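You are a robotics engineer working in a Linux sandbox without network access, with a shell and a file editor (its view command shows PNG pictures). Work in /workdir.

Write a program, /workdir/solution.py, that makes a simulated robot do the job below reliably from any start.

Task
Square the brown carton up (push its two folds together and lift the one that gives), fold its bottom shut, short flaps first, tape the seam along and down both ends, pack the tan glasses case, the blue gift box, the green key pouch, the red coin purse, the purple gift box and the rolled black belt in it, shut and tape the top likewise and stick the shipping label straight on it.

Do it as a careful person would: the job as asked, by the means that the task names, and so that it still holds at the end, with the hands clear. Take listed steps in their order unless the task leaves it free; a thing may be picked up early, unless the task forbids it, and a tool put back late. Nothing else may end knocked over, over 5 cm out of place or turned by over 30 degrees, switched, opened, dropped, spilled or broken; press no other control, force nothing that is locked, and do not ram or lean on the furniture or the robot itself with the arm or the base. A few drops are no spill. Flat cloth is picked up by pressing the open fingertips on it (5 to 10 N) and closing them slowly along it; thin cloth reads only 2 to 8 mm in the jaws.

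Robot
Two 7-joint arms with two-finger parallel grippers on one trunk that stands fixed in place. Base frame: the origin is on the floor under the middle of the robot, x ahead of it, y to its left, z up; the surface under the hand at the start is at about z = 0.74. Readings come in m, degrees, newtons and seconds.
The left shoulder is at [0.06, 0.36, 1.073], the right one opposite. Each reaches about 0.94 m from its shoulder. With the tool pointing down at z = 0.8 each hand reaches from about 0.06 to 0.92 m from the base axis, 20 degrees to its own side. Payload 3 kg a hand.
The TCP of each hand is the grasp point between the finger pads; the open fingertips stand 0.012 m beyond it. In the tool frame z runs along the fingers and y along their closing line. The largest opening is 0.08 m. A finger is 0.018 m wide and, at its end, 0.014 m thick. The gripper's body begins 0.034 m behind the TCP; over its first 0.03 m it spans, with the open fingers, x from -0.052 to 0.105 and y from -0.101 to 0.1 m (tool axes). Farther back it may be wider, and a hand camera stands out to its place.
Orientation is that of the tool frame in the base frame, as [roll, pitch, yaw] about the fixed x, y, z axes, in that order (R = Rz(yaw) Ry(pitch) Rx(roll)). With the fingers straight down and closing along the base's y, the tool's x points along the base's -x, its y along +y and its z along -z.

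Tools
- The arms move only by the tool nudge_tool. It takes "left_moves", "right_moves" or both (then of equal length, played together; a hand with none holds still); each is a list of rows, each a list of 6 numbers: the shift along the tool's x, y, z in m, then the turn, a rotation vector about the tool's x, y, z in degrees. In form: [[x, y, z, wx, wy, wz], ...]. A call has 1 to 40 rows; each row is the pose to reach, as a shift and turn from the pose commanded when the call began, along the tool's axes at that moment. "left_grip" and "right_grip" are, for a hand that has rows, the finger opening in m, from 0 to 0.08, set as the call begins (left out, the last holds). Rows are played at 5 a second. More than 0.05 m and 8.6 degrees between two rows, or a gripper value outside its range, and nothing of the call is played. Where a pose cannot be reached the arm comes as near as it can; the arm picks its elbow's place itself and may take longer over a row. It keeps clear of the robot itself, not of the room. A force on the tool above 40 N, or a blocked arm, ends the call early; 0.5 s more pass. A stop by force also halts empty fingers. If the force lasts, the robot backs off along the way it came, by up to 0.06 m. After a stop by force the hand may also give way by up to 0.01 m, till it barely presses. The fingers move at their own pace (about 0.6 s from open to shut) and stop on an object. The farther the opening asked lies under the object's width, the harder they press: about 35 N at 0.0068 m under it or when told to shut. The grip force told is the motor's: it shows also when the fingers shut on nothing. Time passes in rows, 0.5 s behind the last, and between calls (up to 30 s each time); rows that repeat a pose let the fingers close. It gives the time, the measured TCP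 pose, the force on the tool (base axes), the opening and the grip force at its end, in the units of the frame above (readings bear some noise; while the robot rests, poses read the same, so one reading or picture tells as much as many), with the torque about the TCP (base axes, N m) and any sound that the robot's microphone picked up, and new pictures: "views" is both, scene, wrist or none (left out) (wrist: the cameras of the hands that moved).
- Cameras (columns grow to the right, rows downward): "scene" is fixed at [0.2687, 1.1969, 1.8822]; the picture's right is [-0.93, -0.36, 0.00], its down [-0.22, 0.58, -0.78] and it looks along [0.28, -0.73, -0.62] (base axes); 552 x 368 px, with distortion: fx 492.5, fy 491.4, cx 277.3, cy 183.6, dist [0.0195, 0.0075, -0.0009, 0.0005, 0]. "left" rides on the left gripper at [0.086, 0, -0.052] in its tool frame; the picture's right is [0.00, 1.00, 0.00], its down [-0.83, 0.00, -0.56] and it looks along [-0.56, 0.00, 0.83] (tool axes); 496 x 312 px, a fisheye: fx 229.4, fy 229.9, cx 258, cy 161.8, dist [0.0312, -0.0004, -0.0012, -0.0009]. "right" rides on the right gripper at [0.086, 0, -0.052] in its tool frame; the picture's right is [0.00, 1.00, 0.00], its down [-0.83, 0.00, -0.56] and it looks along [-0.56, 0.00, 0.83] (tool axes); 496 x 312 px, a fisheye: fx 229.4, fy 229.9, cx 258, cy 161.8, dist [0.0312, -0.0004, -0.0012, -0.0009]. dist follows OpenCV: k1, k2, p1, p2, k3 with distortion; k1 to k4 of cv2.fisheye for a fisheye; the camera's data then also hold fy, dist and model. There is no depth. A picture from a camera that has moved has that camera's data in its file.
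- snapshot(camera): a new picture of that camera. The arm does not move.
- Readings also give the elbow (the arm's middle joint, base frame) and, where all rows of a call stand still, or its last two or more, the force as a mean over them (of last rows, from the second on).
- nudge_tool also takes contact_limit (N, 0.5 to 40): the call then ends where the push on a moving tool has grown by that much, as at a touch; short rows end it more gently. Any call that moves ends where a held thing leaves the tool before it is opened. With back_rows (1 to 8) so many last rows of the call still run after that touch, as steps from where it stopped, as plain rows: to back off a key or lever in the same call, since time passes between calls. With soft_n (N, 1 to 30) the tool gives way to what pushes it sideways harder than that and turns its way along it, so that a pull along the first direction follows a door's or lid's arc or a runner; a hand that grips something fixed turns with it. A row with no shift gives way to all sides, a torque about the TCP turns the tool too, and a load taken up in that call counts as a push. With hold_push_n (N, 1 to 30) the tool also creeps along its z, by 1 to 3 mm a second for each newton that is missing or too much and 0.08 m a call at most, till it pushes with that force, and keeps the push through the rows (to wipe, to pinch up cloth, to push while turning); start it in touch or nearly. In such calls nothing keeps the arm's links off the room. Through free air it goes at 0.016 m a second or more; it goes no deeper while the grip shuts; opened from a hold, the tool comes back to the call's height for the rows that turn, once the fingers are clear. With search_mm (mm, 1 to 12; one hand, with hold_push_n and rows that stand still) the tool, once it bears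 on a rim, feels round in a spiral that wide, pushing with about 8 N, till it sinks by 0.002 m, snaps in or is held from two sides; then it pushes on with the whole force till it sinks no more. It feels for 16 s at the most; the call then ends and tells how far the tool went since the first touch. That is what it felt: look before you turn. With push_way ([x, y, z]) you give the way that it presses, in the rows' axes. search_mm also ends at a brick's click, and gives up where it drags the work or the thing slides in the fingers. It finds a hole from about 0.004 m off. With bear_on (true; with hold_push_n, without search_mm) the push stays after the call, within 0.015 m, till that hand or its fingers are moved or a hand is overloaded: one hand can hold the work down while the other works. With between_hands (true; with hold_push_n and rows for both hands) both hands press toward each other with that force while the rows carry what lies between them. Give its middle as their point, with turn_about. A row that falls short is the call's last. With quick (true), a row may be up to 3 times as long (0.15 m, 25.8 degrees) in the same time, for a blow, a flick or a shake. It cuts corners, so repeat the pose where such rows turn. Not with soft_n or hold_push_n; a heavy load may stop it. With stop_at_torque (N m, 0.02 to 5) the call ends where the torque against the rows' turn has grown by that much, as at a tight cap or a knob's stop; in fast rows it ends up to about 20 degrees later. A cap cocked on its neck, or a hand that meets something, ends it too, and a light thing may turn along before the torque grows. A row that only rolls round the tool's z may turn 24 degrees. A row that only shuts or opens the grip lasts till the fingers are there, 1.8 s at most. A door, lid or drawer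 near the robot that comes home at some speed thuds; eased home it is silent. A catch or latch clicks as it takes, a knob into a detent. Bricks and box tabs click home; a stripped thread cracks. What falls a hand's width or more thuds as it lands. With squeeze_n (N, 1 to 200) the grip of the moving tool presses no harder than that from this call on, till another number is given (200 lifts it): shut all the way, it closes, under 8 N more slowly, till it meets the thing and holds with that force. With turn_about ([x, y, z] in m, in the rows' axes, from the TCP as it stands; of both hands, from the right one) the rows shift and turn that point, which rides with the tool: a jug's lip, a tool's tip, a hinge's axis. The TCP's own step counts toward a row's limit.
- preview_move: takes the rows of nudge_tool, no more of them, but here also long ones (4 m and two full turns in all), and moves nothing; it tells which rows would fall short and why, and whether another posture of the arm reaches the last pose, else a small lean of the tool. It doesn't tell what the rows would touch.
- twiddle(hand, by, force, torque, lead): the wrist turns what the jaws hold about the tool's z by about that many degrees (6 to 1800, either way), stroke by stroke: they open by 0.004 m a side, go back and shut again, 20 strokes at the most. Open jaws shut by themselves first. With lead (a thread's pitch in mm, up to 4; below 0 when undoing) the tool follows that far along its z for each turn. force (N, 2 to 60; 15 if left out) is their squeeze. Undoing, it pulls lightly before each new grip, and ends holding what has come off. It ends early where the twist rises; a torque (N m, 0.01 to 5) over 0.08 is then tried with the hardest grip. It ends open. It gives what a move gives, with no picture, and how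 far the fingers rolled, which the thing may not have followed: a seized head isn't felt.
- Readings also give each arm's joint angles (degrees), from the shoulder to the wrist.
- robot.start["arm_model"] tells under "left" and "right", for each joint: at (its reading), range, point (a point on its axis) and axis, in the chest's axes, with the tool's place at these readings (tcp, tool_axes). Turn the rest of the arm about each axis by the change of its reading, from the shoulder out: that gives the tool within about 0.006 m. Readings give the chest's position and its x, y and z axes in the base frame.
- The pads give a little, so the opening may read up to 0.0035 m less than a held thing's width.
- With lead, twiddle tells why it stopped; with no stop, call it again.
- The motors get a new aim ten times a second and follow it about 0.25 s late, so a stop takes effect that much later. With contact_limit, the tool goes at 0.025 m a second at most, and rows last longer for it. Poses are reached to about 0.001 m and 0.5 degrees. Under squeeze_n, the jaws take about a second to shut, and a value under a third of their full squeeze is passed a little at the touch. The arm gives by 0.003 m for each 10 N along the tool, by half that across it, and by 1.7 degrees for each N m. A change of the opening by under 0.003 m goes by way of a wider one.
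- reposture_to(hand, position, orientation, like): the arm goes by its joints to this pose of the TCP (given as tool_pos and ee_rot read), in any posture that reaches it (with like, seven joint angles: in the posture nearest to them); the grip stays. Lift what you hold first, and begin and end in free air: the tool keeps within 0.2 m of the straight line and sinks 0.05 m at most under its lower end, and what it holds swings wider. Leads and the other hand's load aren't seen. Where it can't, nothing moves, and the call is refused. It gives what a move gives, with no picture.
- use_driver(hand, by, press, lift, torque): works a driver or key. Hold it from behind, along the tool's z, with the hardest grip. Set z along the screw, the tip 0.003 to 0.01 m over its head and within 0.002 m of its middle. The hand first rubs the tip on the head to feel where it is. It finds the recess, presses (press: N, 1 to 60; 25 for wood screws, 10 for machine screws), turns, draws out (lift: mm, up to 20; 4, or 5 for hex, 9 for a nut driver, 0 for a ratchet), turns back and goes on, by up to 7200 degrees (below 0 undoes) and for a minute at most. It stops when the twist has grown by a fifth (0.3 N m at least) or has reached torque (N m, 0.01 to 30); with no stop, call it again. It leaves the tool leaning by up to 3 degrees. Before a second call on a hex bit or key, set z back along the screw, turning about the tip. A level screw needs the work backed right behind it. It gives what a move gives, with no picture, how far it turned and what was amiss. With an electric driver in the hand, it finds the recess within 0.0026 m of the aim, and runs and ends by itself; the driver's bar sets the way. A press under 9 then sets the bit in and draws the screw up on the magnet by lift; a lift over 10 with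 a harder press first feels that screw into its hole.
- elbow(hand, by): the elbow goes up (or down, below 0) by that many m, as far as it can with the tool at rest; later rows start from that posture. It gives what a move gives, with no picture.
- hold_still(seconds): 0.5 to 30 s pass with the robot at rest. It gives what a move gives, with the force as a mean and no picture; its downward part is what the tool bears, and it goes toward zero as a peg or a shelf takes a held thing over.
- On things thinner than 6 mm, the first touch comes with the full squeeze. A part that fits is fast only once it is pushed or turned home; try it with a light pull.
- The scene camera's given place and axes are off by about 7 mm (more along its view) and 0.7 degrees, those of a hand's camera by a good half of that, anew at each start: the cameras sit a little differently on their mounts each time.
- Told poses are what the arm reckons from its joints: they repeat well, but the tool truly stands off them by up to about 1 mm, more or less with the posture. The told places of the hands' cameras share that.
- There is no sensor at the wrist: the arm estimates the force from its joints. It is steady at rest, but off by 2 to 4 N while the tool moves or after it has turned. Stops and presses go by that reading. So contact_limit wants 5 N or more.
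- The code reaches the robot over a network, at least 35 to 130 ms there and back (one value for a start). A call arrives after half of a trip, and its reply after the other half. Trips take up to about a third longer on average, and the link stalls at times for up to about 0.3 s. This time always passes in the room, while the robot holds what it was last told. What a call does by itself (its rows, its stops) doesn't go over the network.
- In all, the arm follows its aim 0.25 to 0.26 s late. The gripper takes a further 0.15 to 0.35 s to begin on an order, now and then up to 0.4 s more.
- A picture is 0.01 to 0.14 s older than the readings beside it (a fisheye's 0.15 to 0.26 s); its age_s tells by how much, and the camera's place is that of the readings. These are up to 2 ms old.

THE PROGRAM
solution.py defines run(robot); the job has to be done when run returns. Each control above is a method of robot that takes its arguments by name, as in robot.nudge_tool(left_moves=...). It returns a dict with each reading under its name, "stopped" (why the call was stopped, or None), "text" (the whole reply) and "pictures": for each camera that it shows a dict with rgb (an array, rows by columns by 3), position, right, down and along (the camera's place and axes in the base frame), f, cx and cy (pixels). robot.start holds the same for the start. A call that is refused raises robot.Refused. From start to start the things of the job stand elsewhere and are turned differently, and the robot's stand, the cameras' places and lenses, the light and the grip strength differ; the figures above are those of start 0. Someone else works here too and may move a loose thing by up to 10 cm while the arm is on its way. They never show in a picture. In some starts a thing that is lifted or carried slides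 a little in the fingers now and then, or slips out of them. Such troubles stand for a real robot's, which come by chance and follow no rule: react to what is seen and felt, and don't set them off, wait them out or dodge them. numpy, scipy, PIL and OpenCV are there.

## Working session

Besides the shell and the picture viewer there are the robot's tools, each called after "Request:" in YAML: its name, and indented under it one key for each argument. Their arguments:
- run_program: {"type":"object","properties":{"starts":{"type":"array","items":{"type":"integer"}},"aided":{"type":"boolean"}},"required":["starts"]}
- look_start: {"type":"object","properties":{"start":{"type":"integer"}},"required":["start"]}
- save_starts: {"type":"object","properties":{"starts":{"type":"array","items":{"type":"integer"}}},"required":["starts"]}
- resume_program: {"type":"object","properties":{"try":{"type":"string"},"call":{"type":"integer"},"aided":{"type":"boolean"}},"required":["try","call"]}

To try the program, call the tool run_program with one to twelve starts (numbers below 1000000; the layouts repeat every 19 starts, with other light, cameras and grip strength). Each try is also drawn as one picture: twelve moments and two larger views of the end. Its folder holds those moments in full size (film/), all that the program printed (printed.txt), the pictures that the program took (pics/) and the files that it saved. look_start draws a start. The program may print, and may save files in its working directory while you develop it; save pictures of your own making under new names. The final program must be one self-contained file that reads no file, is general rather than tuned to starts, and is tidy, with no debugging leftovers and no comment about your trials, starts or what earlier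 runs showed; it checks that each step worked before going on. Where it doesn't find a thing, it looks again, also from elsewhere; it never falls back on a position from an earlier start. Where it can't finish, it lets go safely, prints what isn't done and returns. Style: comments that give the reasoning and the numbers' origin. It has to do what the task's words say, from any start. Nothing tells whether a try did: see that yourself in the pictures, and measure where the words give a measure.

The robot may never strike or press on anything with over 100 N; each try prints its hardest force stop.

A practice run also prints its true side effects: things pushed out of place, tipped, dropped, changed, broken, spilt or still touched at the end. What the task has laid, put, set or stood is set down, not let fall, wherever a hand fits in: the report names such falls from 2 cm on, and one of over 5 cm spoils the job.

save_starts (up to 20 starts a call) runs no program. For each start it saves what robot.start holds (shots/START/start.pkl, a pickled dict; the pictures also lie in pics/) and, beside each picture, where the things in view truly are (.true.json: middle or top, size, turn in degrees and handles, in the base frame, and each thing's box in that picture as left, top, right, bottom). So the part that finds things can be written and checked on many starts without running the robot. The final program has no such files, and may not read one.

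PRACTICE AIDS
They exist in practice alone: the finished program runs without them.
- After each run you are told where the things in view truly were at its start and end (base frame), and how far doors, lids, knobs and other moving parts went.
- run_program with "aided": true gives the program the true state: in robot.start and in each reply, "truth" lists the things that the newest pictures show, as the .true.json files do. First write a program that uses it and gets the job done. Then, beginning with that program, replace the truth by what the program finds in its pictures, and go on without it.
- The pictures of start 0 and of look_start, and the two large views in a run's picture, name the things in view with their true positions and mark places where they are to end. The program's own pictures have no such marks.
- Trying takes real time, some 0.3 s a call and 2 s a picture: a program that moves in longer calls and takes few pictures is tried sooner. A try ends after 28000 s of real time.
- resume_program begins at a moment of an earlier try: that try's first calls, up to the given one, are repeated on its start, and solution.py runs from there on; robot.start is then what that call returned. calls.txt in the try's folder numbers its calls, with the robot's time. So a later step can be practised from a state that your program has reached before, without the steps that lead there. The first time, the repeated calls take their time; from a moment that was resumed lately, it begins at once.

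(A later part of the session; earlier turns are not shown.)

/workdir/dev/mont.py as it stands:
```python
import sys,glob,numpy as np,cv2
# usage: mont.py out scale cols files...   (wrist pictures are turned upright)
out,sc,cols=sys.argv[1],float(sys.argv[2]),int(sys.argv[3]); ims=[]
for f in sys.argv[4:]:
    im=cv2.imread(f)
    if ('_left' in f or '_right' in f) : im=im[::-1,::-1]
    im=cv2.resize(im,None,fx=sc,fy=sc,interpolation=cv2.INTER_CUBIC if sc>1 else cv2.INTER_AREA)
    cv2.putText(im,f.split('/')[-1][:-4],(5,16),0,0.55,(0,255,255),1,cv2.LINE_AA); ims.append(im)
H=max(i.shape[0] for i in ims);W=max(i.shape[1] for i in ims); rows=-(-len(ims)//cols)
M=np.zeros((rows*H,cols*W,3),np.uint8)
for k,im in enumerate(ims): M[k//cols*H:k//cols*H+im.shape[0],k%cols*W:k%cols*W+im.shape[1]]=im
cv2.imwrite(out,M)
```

```bash
cd /workdir; for r in runs/078_*; do echo == $r; grep -hE '^(DROP|FALLEN|LOST|droop|slid [1-9]|TAPE|Done|Not done|EXC|Trying)' $r/log.txt | grep -v 'test slip' | cut -c1-180 | sed 's/Trying to tape the bottom/TRY/; s/FALLEN tape gun/  F/'; done
```

```text
== runs/078_start308
DROP 2/23 pitch 4 expect 710 -143 740 -74
  F 684 -137 740 mid 707 -167 769 yaw -79 tilt 0 f0.68 ([0.706, -0.168, 0.769], -79.0, 0)
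DROP 7/23 pitch 21 expect 719 -144 740 -82
  F 686 -119 740 mid 701 -154 769 yaw -93 tilt 0 f0.90 ([0.7, -0.154, 0.769], -94.0, 0)
DROP 11/23 pitch 38 expect 735 -127 740 -90
  F 734 -16 740 mid 743 -53 769 yaw -104 tilt 0 f0.94 ([0.742, -0.053, 0.769], -105.0, 0)
DROP 13/23 pitch 49 expect 752 -110 740 -93
LOST None
TRY: the tape gun is not seen on the table.
== runs/078_start309
DROP 4/23 pitch 11 expect 710 -238 740 -80
  F 708 -240 740 mid 730 -271 769 yaw -81 tilt 0 f0.85 ([0.731, -0.272, 0.769], -82.0, 0)
DROP 8/23 pitch 25 expect 719 -234 740 -87
  F 678 -196 751 mid 709 -222 777 yaw -77 tilt 15 f0.92 ([0.709, -0.223, 0.777], -77.0, 16)
DROP 11/23 pitch 38 expect 735 -221 740 -92
LOST {'name': 'red tape gun', 'centre': [0.863, -0.19, 0.767], 'size': [0.307, 0.125, 0.058], 'yaw': -59.0, 'tilt': 176, 'foot_top_z': [0.727, 0.808], 'handles': [[0.83, -0.101, 0.
TRY: the tape gun is not seen on the table.
== runs/078_start311
Trying to make room round the carton: the carton did not slide along.
DROP 3/23 pitch 7 expect 713 -177 740 -76
  F 720 -172 748 mid 743 -196 781 yaw -79 tilt 10 f0.94 ([0.742, -0.197, 0.782], -79.0, 10)
DROP 6/23 pitch 17 expect 716 -176 740 -81
  F 705 -197 750 mid 731 -219 784 yaw -76 tilt 12 f0.94 ([0.73, -0.22, 0.785], -76.0, 12)
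DROP 12/23 pitch 44 expect 745 -151 740 -92
  F 730 -201 745 mid 733 -234 780 yaw -95 tilt 21 f0.94 ([0.732, -0.234, 0.78], -96.0, 20)
TRY: the hand met something on its way to the tape gun.
DROP 12/23 pitch 44 expect 743 -149 740 -92
LOST {'name': 'red tape gun', 'centre': [0.832, -0.087, 0.789], 'size': [0.307, 0.125, 0.058], 'yaw': -107.0, 'tilt': 90, 'foot_top_z': [0.676, 0.903], 'handles': [[0.86, 0.002, 0.
TRY: the tape gun is not seen on the table.
== runs/078_start314
DROP 4/23 pitch 10 expect 702 -311 740 -83
  F 723 -309 740 mid 727 -347 769 yaw -111 tilt 0 f0.90 ([0.728, -0.347, 0.775], -112.0, 10)
DROP 5/23 pitch 14 expect 705 -310 740 -84
  F 707 -317 740 mid 722 -352 769 yaw -93 tilt 0 f0.90 ([0.723, -0.35, 0.775], -94.0, 9)
DROP 11/23 pitch 38 expect 733 -294 740 -94
  F 763 -322 740 mid 770 -360 769 yaw -106 tilt 0 f0.89 ([0.772, -0.358, 0.776], -106.0, 12)
DROP 14/23 pitch 55 expect 755 -268 740 -100
  F 794 -236 740 mid 785 -273 769 yaw -129 tilt 0 f0.90 ([0.786, -0.274, 0.769], -129.0, 0)
DROP 9/21 pitch 38 expect 731 -293 740 -94
== runs/078_start320
DROP 3/23 pitch 7 expect 701 -311 740 -81
  F 702 -310 747 mid 724 -336 780 yaw -82 tilt 10 f0.96 ([0.724, -0.336, 0.78], -82.0, 9)
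DROP 7/23 pitch 21 expect 713 -309 740 -87
  F 711 -333 748 mid 732 -360 782 yaw -86 tilt 10 f0.97 ([0.731, -0.36, 0.783], -86.0, 10)
DROP 10/23 pitch 33 expect 725 -299 740 -92
  F 727 -311 746 mid 744 -344 777 yaw -97 tilt 11 f0.98 ([0.744, -0.343, 0.777], -97.0, 11)
DROP 12/23 pitch 44 expect 740 -287 740 -96
  F 664 -300 752 mid 684 -335 778 yaw -98 tilt 19 f0.68 ([0.684, -0.335, 0.778], -98.0, 18)
DROP 13/23 pitch 49 expect 747 -276 740 -98
== runs/078_start321
DROP 3/23 pitch 7 expect 706 -263 740 -79
  F 702 -265 767 mid 726 -295 797 yaw -78 tilt 0 f0.99 ([0.726, -0.295, 0.797], -79.0, 0)
DROP 7/23 pitch 21 expect 715 -260 740 -86
  F 727 -283 746 mid 737 -313 781 yaw -78 tilt 26 f0.99 ([0.736, -0.313, 0.782], -78.0, 26)
TRY: the hand met something on its way to the tape gun.
TRY: the hand met something on its way to the tape gun.
TRY: the hand met something on its way to the tape gun.
TRY: the hand met something on its way to the tape gun.
```

```bash
cd /workdir; for r in 078_start321 078_start311 077_start318; do echo == $r; grep -B5 'TROUBLE the hand met' runs/$r/log.txt | cut -c1-130; done; ls runs/078_start321/pics | tail -4; python3 dev/mont.py v/m.png 1.6 2 $(ls runs/078_start321/pics/*right.png | tail -1) $(ls runs/078_start321/film/*.png | tail -1)
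```

```text
== 078_start321
 c179 t496 |R 632 -289 944 F1,2,0 w80 
 c180 snap fbf=89 bbf=90
LOC tape (728 -282 -77.9) off 2 f0.96
 c181 t498 |R 716 -284 813 F0,1,1 w45 
 c182 t499 |R 716 -283 806 F0,-2,0 w45  STOP stopped in row 1 (right hand): the force on the tool changed by as much as was asked;
TROUBLE the hand met something on its way to the tape gun
--
 c195 t533 |R 632 -287 945 F1,-2,0 w80 
 c196 snap fbf=89 bbf=89
LOC tape (729 -281 -78.4) off 2 f0.97
 c197 t535 |R 718 -282 813 F0,-2,0 w45 
 c198 t536 |R 717 -282 805 F1,-1,3 w45  STOP stopped in row 1 (right hand): the force on the tool changed by as much as was asked;
TROUBLE the hand met something on its way to the tape gun
--
 c211 t572 |R 633 -288 944 F0,-1,1 w80 
 c212 snap fbf=90 bbf=90
LOC tape (731 -281 -79.1) off 3 f0.96
 c213 t573 |R 719 -282 814 F0,0,0 w45 
 c214 t575 |R 719 -282 805 F-1,2,2 w45  STOP stopped in row 1 (right hand): the force on the tool changed by as much as was asked;
TROUBLE the hand met something on its way to the tape gun
--
 c227 t608 |R 636 -287 945 F0,0,0 w80 
 c228 snap fbf=90 bbf=89
LOC tape (731 -281 -79.2) off 0 f0.97
 c229 t610 |R 719 -282 814 F1,-1,1 w45 
 c230 t611 |R 718 -282 805 F-1,1,1 w45  STOP stopped in row 1 (right hand): the force on the tool changed by as much as was asked;
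TROUBLE the hand met something on its way to the tape gun
== 078_start311
 c242 t610 |R 656 -183 950 F0,1,-3 w80 
 c243 snap fbf=90 bbf=89
LOC tape (732 -201 -95.6) off 1 f0.96
 c244 t611 |R 722 -198 813 F-1,-1,-3 w45 
 c245 t613 |R 721 -199 804 F0,2,-2 w45  STOP stopped in row 1 (right hand): the force on the tool changed by as much as was asked;
TROUBLE the hand met something on its way to the tape gun
== 077_start318
 c119 t354 |R 732 -242 968 F-3,2,0 w79 
 c120 snap fbf=89 bbf=89
LOC tape (757 -283 -45.6) off 1 f0.97
 c121 t356 |R 754 -277 822 F-2,1,0 w45 
 c122 t357 |R 754 -277 820 F0,2,0 w45  STOP stopped in row 1 (right hand): the force on the tool changed by as much as was asked; 
TROUBLE the hand met something on its way to the tape gun
258_right.json
258_right.png
264_right.json
264_right.png
```

View /workdir/v/m.png

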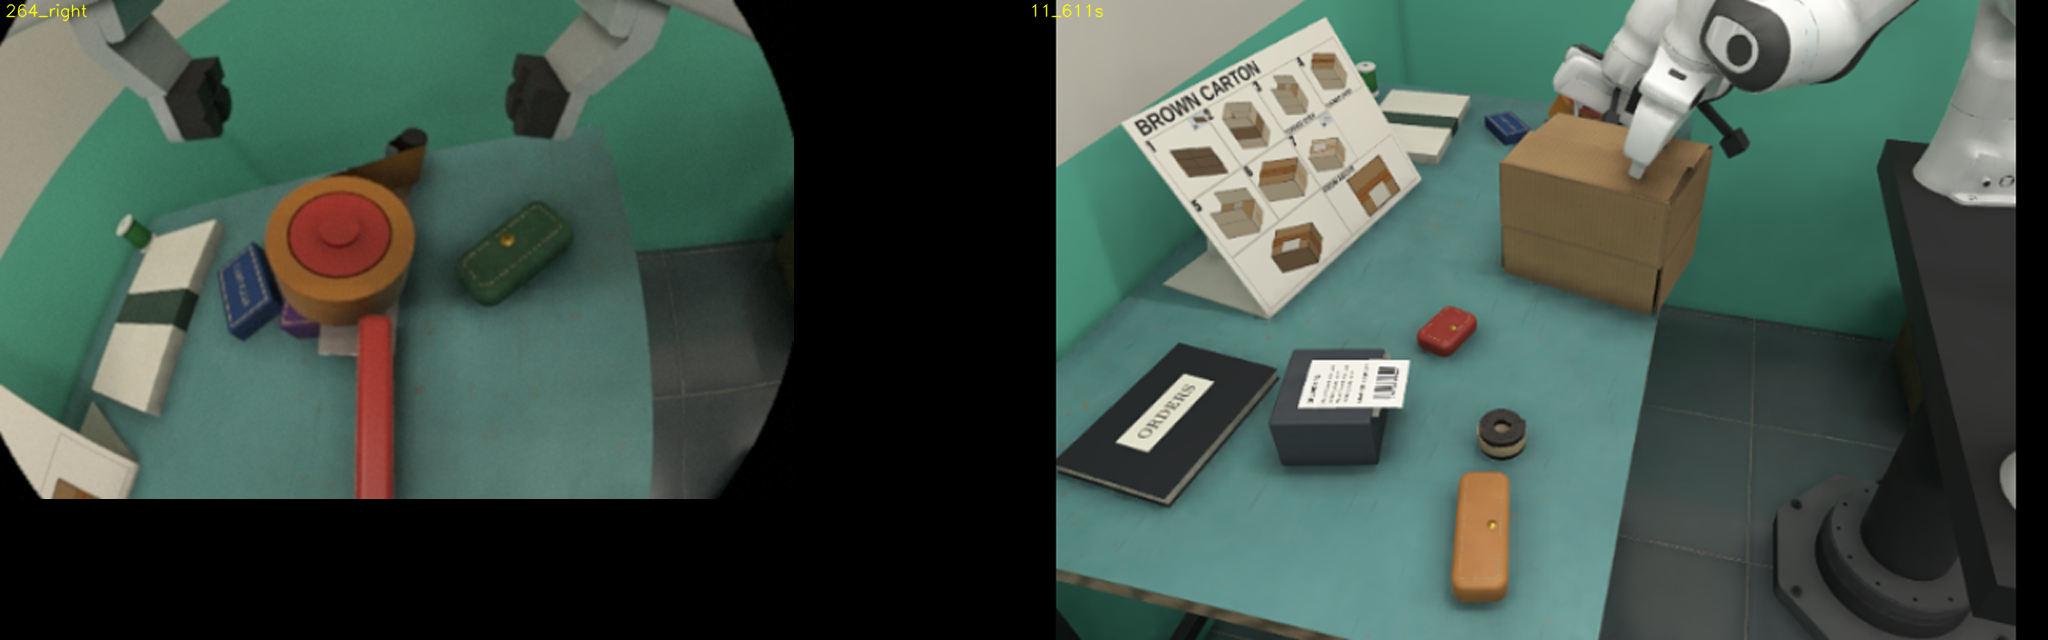

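```bash
cd /workdir && ls src keep && grep -n "def raise_gun" -A32 src/h_job.py && grep -n "def fetch_gun" -A50 src/h_job.py
```

```text
keep:
final_072.py
src_076

src:
a_geometry.py
b_things.py
c_vision.py
d_arms.py
e_motions.py
f_plan.py
g_bench.py
h_job.py
mk.py
z_debug.py
383:    def raise_gun(self):
384-        """Turn the gun away from the carton, stand it up there, and bring it to the far wall.
385-
386-        While it is level its weight nearly turns it between the pads, so it is carried gently, and only just
387-        above the items. If it has turned all the same it is gripped anew, and if it turns again that is allowed for.
388-        """
389-        lying_flat, top = self.handle_distance(*self.look("right")), self.long_creases()
390-        low = TABLE + 0.06 - top[2, 3]
391-        self.arms.move({"right": shift(z=0.05) @ self.arms.aim["right"]}, step=0.007)
392-        for tool in (level(END, -0.29, -65, low - 0.01) @ GUN_GRIP, shift(y=-0.38) @ taping(ON_WALL + 0.016, low, 0)):
393-            self.travel({"right": top @ tool}, GUN_LOAD, 0.016, 6.5)
394-        self.roll((ON_WALL + 0.016, low, 1), (ON_WALL + 0.013, -TAPE_LEG, 1), step=0.04)
395-        view, = self.look("right")
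396-        if self.gun_has_slid(view):
397-            raise Trouble("the tape gun has slid in the fingers")
398-        # The lines are 82 mm from the grip. A gun that has held firm reads 0 to 2.6 degrees.
399-        droop = np.degrees((lying_flat - self.handle_distance(view)) / 0.082) - 1
400-        limit, self.droop = 12 if self.droop else 2.5, droop if 2.5 < abs(droop) < 12 else 0
401-        if abs(droop) > limit:
402-            raise Trouble("the tape gun has turned in the fingers")
403-
404-    def gun_at(self, x, z, lean):
405-        return self.long_creases() @ taping(x, z, lean) @ pose(rotation=rot(Y, -self.droop))
406-
407-    def roll(self, *places, step=0.004):
408-        self.arms.move({"right": [self.gun_at(*place) for place in places]}, step=step, turn=5)
409-
410-    def tape_far_wall(self):
411-        self.arms.sounds = ""
412-        # Arm and carton give about 13 mm before the tape's end takes; a softer try leaves no mark.
413-        for x in ON_WALL - np.arange(0.013, 0.026, 0.003):
414-            self.roll((x + 0.012, -TAPE_LEG, 1), step=0.01)
415-            self.roll((x, -TAPE_LEG, 1), (x, -0.028, 1))
334:    def fetch_gun(self):
335-        self.visit(GUN, {"right": pose((0, 0, 0.22), DOWN)}, grip=0.08)
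336-        tool = self.places[GUN] @ GUN_GRIP
337-        self.arms.move({"right": shift(z=0.04) @ tool}, grip=0.045)
338-        if self.arms.move({"right": tool}, contact_limit=10):
339-            raise Trouble("the hand met something on its way to the tape gun")
340-        # A push on the roller pries the jaws open, unless a finger is braced against the roll.
341-        # That is about 3 mm away; to be sure of it the fingers slide on, and push the gun along.
342-        self.arms.grip("right", GUN_HANDLE_WIDTH + 0.002)
343-        self.arms.move({"right": tool @ shift(-0.012)}, step=0.003)
344-        if abs(self.arms.grip("right", 0) - GUN_HANDLE_WIDTH) > 0.004:
345-            self.arms.grip("right", 0.045)
346-            raise Trouble("the fingers missed the tape gun's handle")
347-        if self.gun_home is None:
348-            self.gun_home = tool @ shift(-0.003)
349-        self.load = Load(GUN, "right", self.gun_home, 0.045, GUN_LOAD)
350-
351-    def gun_has_slid(self, view):
352-        """Whether the handle's end, 123 mm behind the grip, has come into view; the load is noted as it now is."""
353-        handle = np.linspace((0, 0, -0.014), (0.085, 0, -0.014), 50)
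354-        share = view.share(["red"], apply(self.arms.tool("right"), handle))
355-        slid = 0.123 - 0.085 * share if share < 0.95 else 0
356-        self.load = self.load._replace(taken_at=self.gun_home @ shift(slid), corners=GUN_LOAD - slid * X)
357-        return slid > 0
358-
359-    def handle_distance(self, view):
360-        """How far the held gun's handle is from the hand camera, by how wide it looks."""
361-        camera, shares = pose(view.camera()[:3, 3], self.arms.tool("right")[:3, :3]), []
362-        for x in np.linspace(-0.010, 0.002, 7):     # lines across the handle, 80 mm long and 38 mm from the camera
363-            redness, _, brightness = view.tones_along(camera, (x, -0.04, 0.038), (x, 0.04, 0.038)).T
364-            lit = brightness > -2                   # where the handle nearly touches the lens it is black
365-            red = ~lit | (redness > np.percentile(redness[lit], 90) - 0.45)     # card is 0.6 less red
366-            stretch = np.cumsum(~red)               # only the middle stretch counts: the red purse may lie beside it
367-            shares.append(np.mean(red & (stretch == stretch[len(red) // 2])))
368-        return 0.038 * GUN_HANDLE_WIDTH / (0.08 * np.median(shares))
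369-
370-    def bring_to_station(self):
371-        """Slide the carton back if it has been dragged off the place where the gun reaches both ends."""
372-        self.watch_carton()
373-        if offset(self.places[CARTON], self.station) > 0.025:
374-            start, end = (place @ shift(z=self.middle) for place in (self.places[CARTON], self.station))
375-            self.park(*HANDS)
376-            self.travel({hand: start @ clamping_low(hand, 0.022) for hand in HANDS}, grip=0.07)
377-            self.clamp(both(start, clamping_low, [-0.004]))
378-            self.arms.move(both(end, clamping_low, [-0.004, 0.022]), step=0.01, turn=3)
379-            self.places[CARTON] = self.station
380-            self.park(*HANDS)
381-            self.watch_carton()
382-
383-    def raise_gun(self):
384-        """Turn the gun away from the carton, stand it up there, and bring it to the far wall.
```

```bash
cd /workdir && cat dev/ed.py && cat src/mk.py && wc -l src/*.py
```

```text
def sub(f,*pairs):
    import glob
    p=glob.glob('/workdir/src/'+f+'*')[0]; s=open(p).read()
    for a,b in zip(pairs[::2],pairs[1::2]):
        assert s.count(a)>=1,(f,a); s=s.replace(a,b)
    open(p,'w').write(s)
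def cut(f,a,b,new):
    import glob
    p=glob.glob('/workdir/src/'+f+'*')[0]; s=open(p).read()
    i=s.index(a); j=s.index(b,i+1) if b else len(s)
    open(p,'w').write(s[:i]+new+s[j:])
#!/usr/bin/env python3
# mk.py final | mk.py LAST [state.pkl] [experiment.py]
import sys,glob,base64,pickle,zlib
src=''.join(open(f).read() for f in sorted(glob.glob('/workdir/src/[a-y]_*.py')))
if sys.argv[1]!='final':
    st=[a for a in sys.argv if a.endswith('.pkl')]; first=n0=0; S=''
    if st: b=open(st[0],'rb').read(); first,n0,_=pickle.loads(b); S=base64.b64encode(zlib.compress(b)).decode()
    src+='\nHALT=%d'%('halt' in sys.argv)+'\nFIRST,LAST,N0,STATE=%d,%s,%d,%r\n'%(first,sys.argv[1],n0,S)+open('/workdir/src/z_debug.py').read()
    for a in sys.argv[2:]:
        if a.endswith('.py'): src+=open(a).read()
compile(src,'s','exec'); open('/workdir/solution.py','w').write(src); G={'__name__':'x'}; exec(src,G)
import dis,builtins
def lint(c):
    for i in dis.get_instructions(c):
        if i.opname=='LOAD_GLOBAL' and i.argval not in G and not hasattr(builtins,i.argval) and i.argval!='experiment': print('UNDEFINED',i.argval,c.co_name)
    for k in c.co_consts:
        if hasattr(k,'co_code'): lint(k)
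lint(compile(src,'s','exec'))
   124 src/a_geometry.py
   132 src/b_things.py
   248 src/c_vision.py
   213 src/d_arms.py
   152 src/e_motions.py
   318 src/f_plan.py
   196 src/g_bench.py
   850 src/h_job.py
    18 src/mk.py
   126 src/z_debug.py
  2377 total
```

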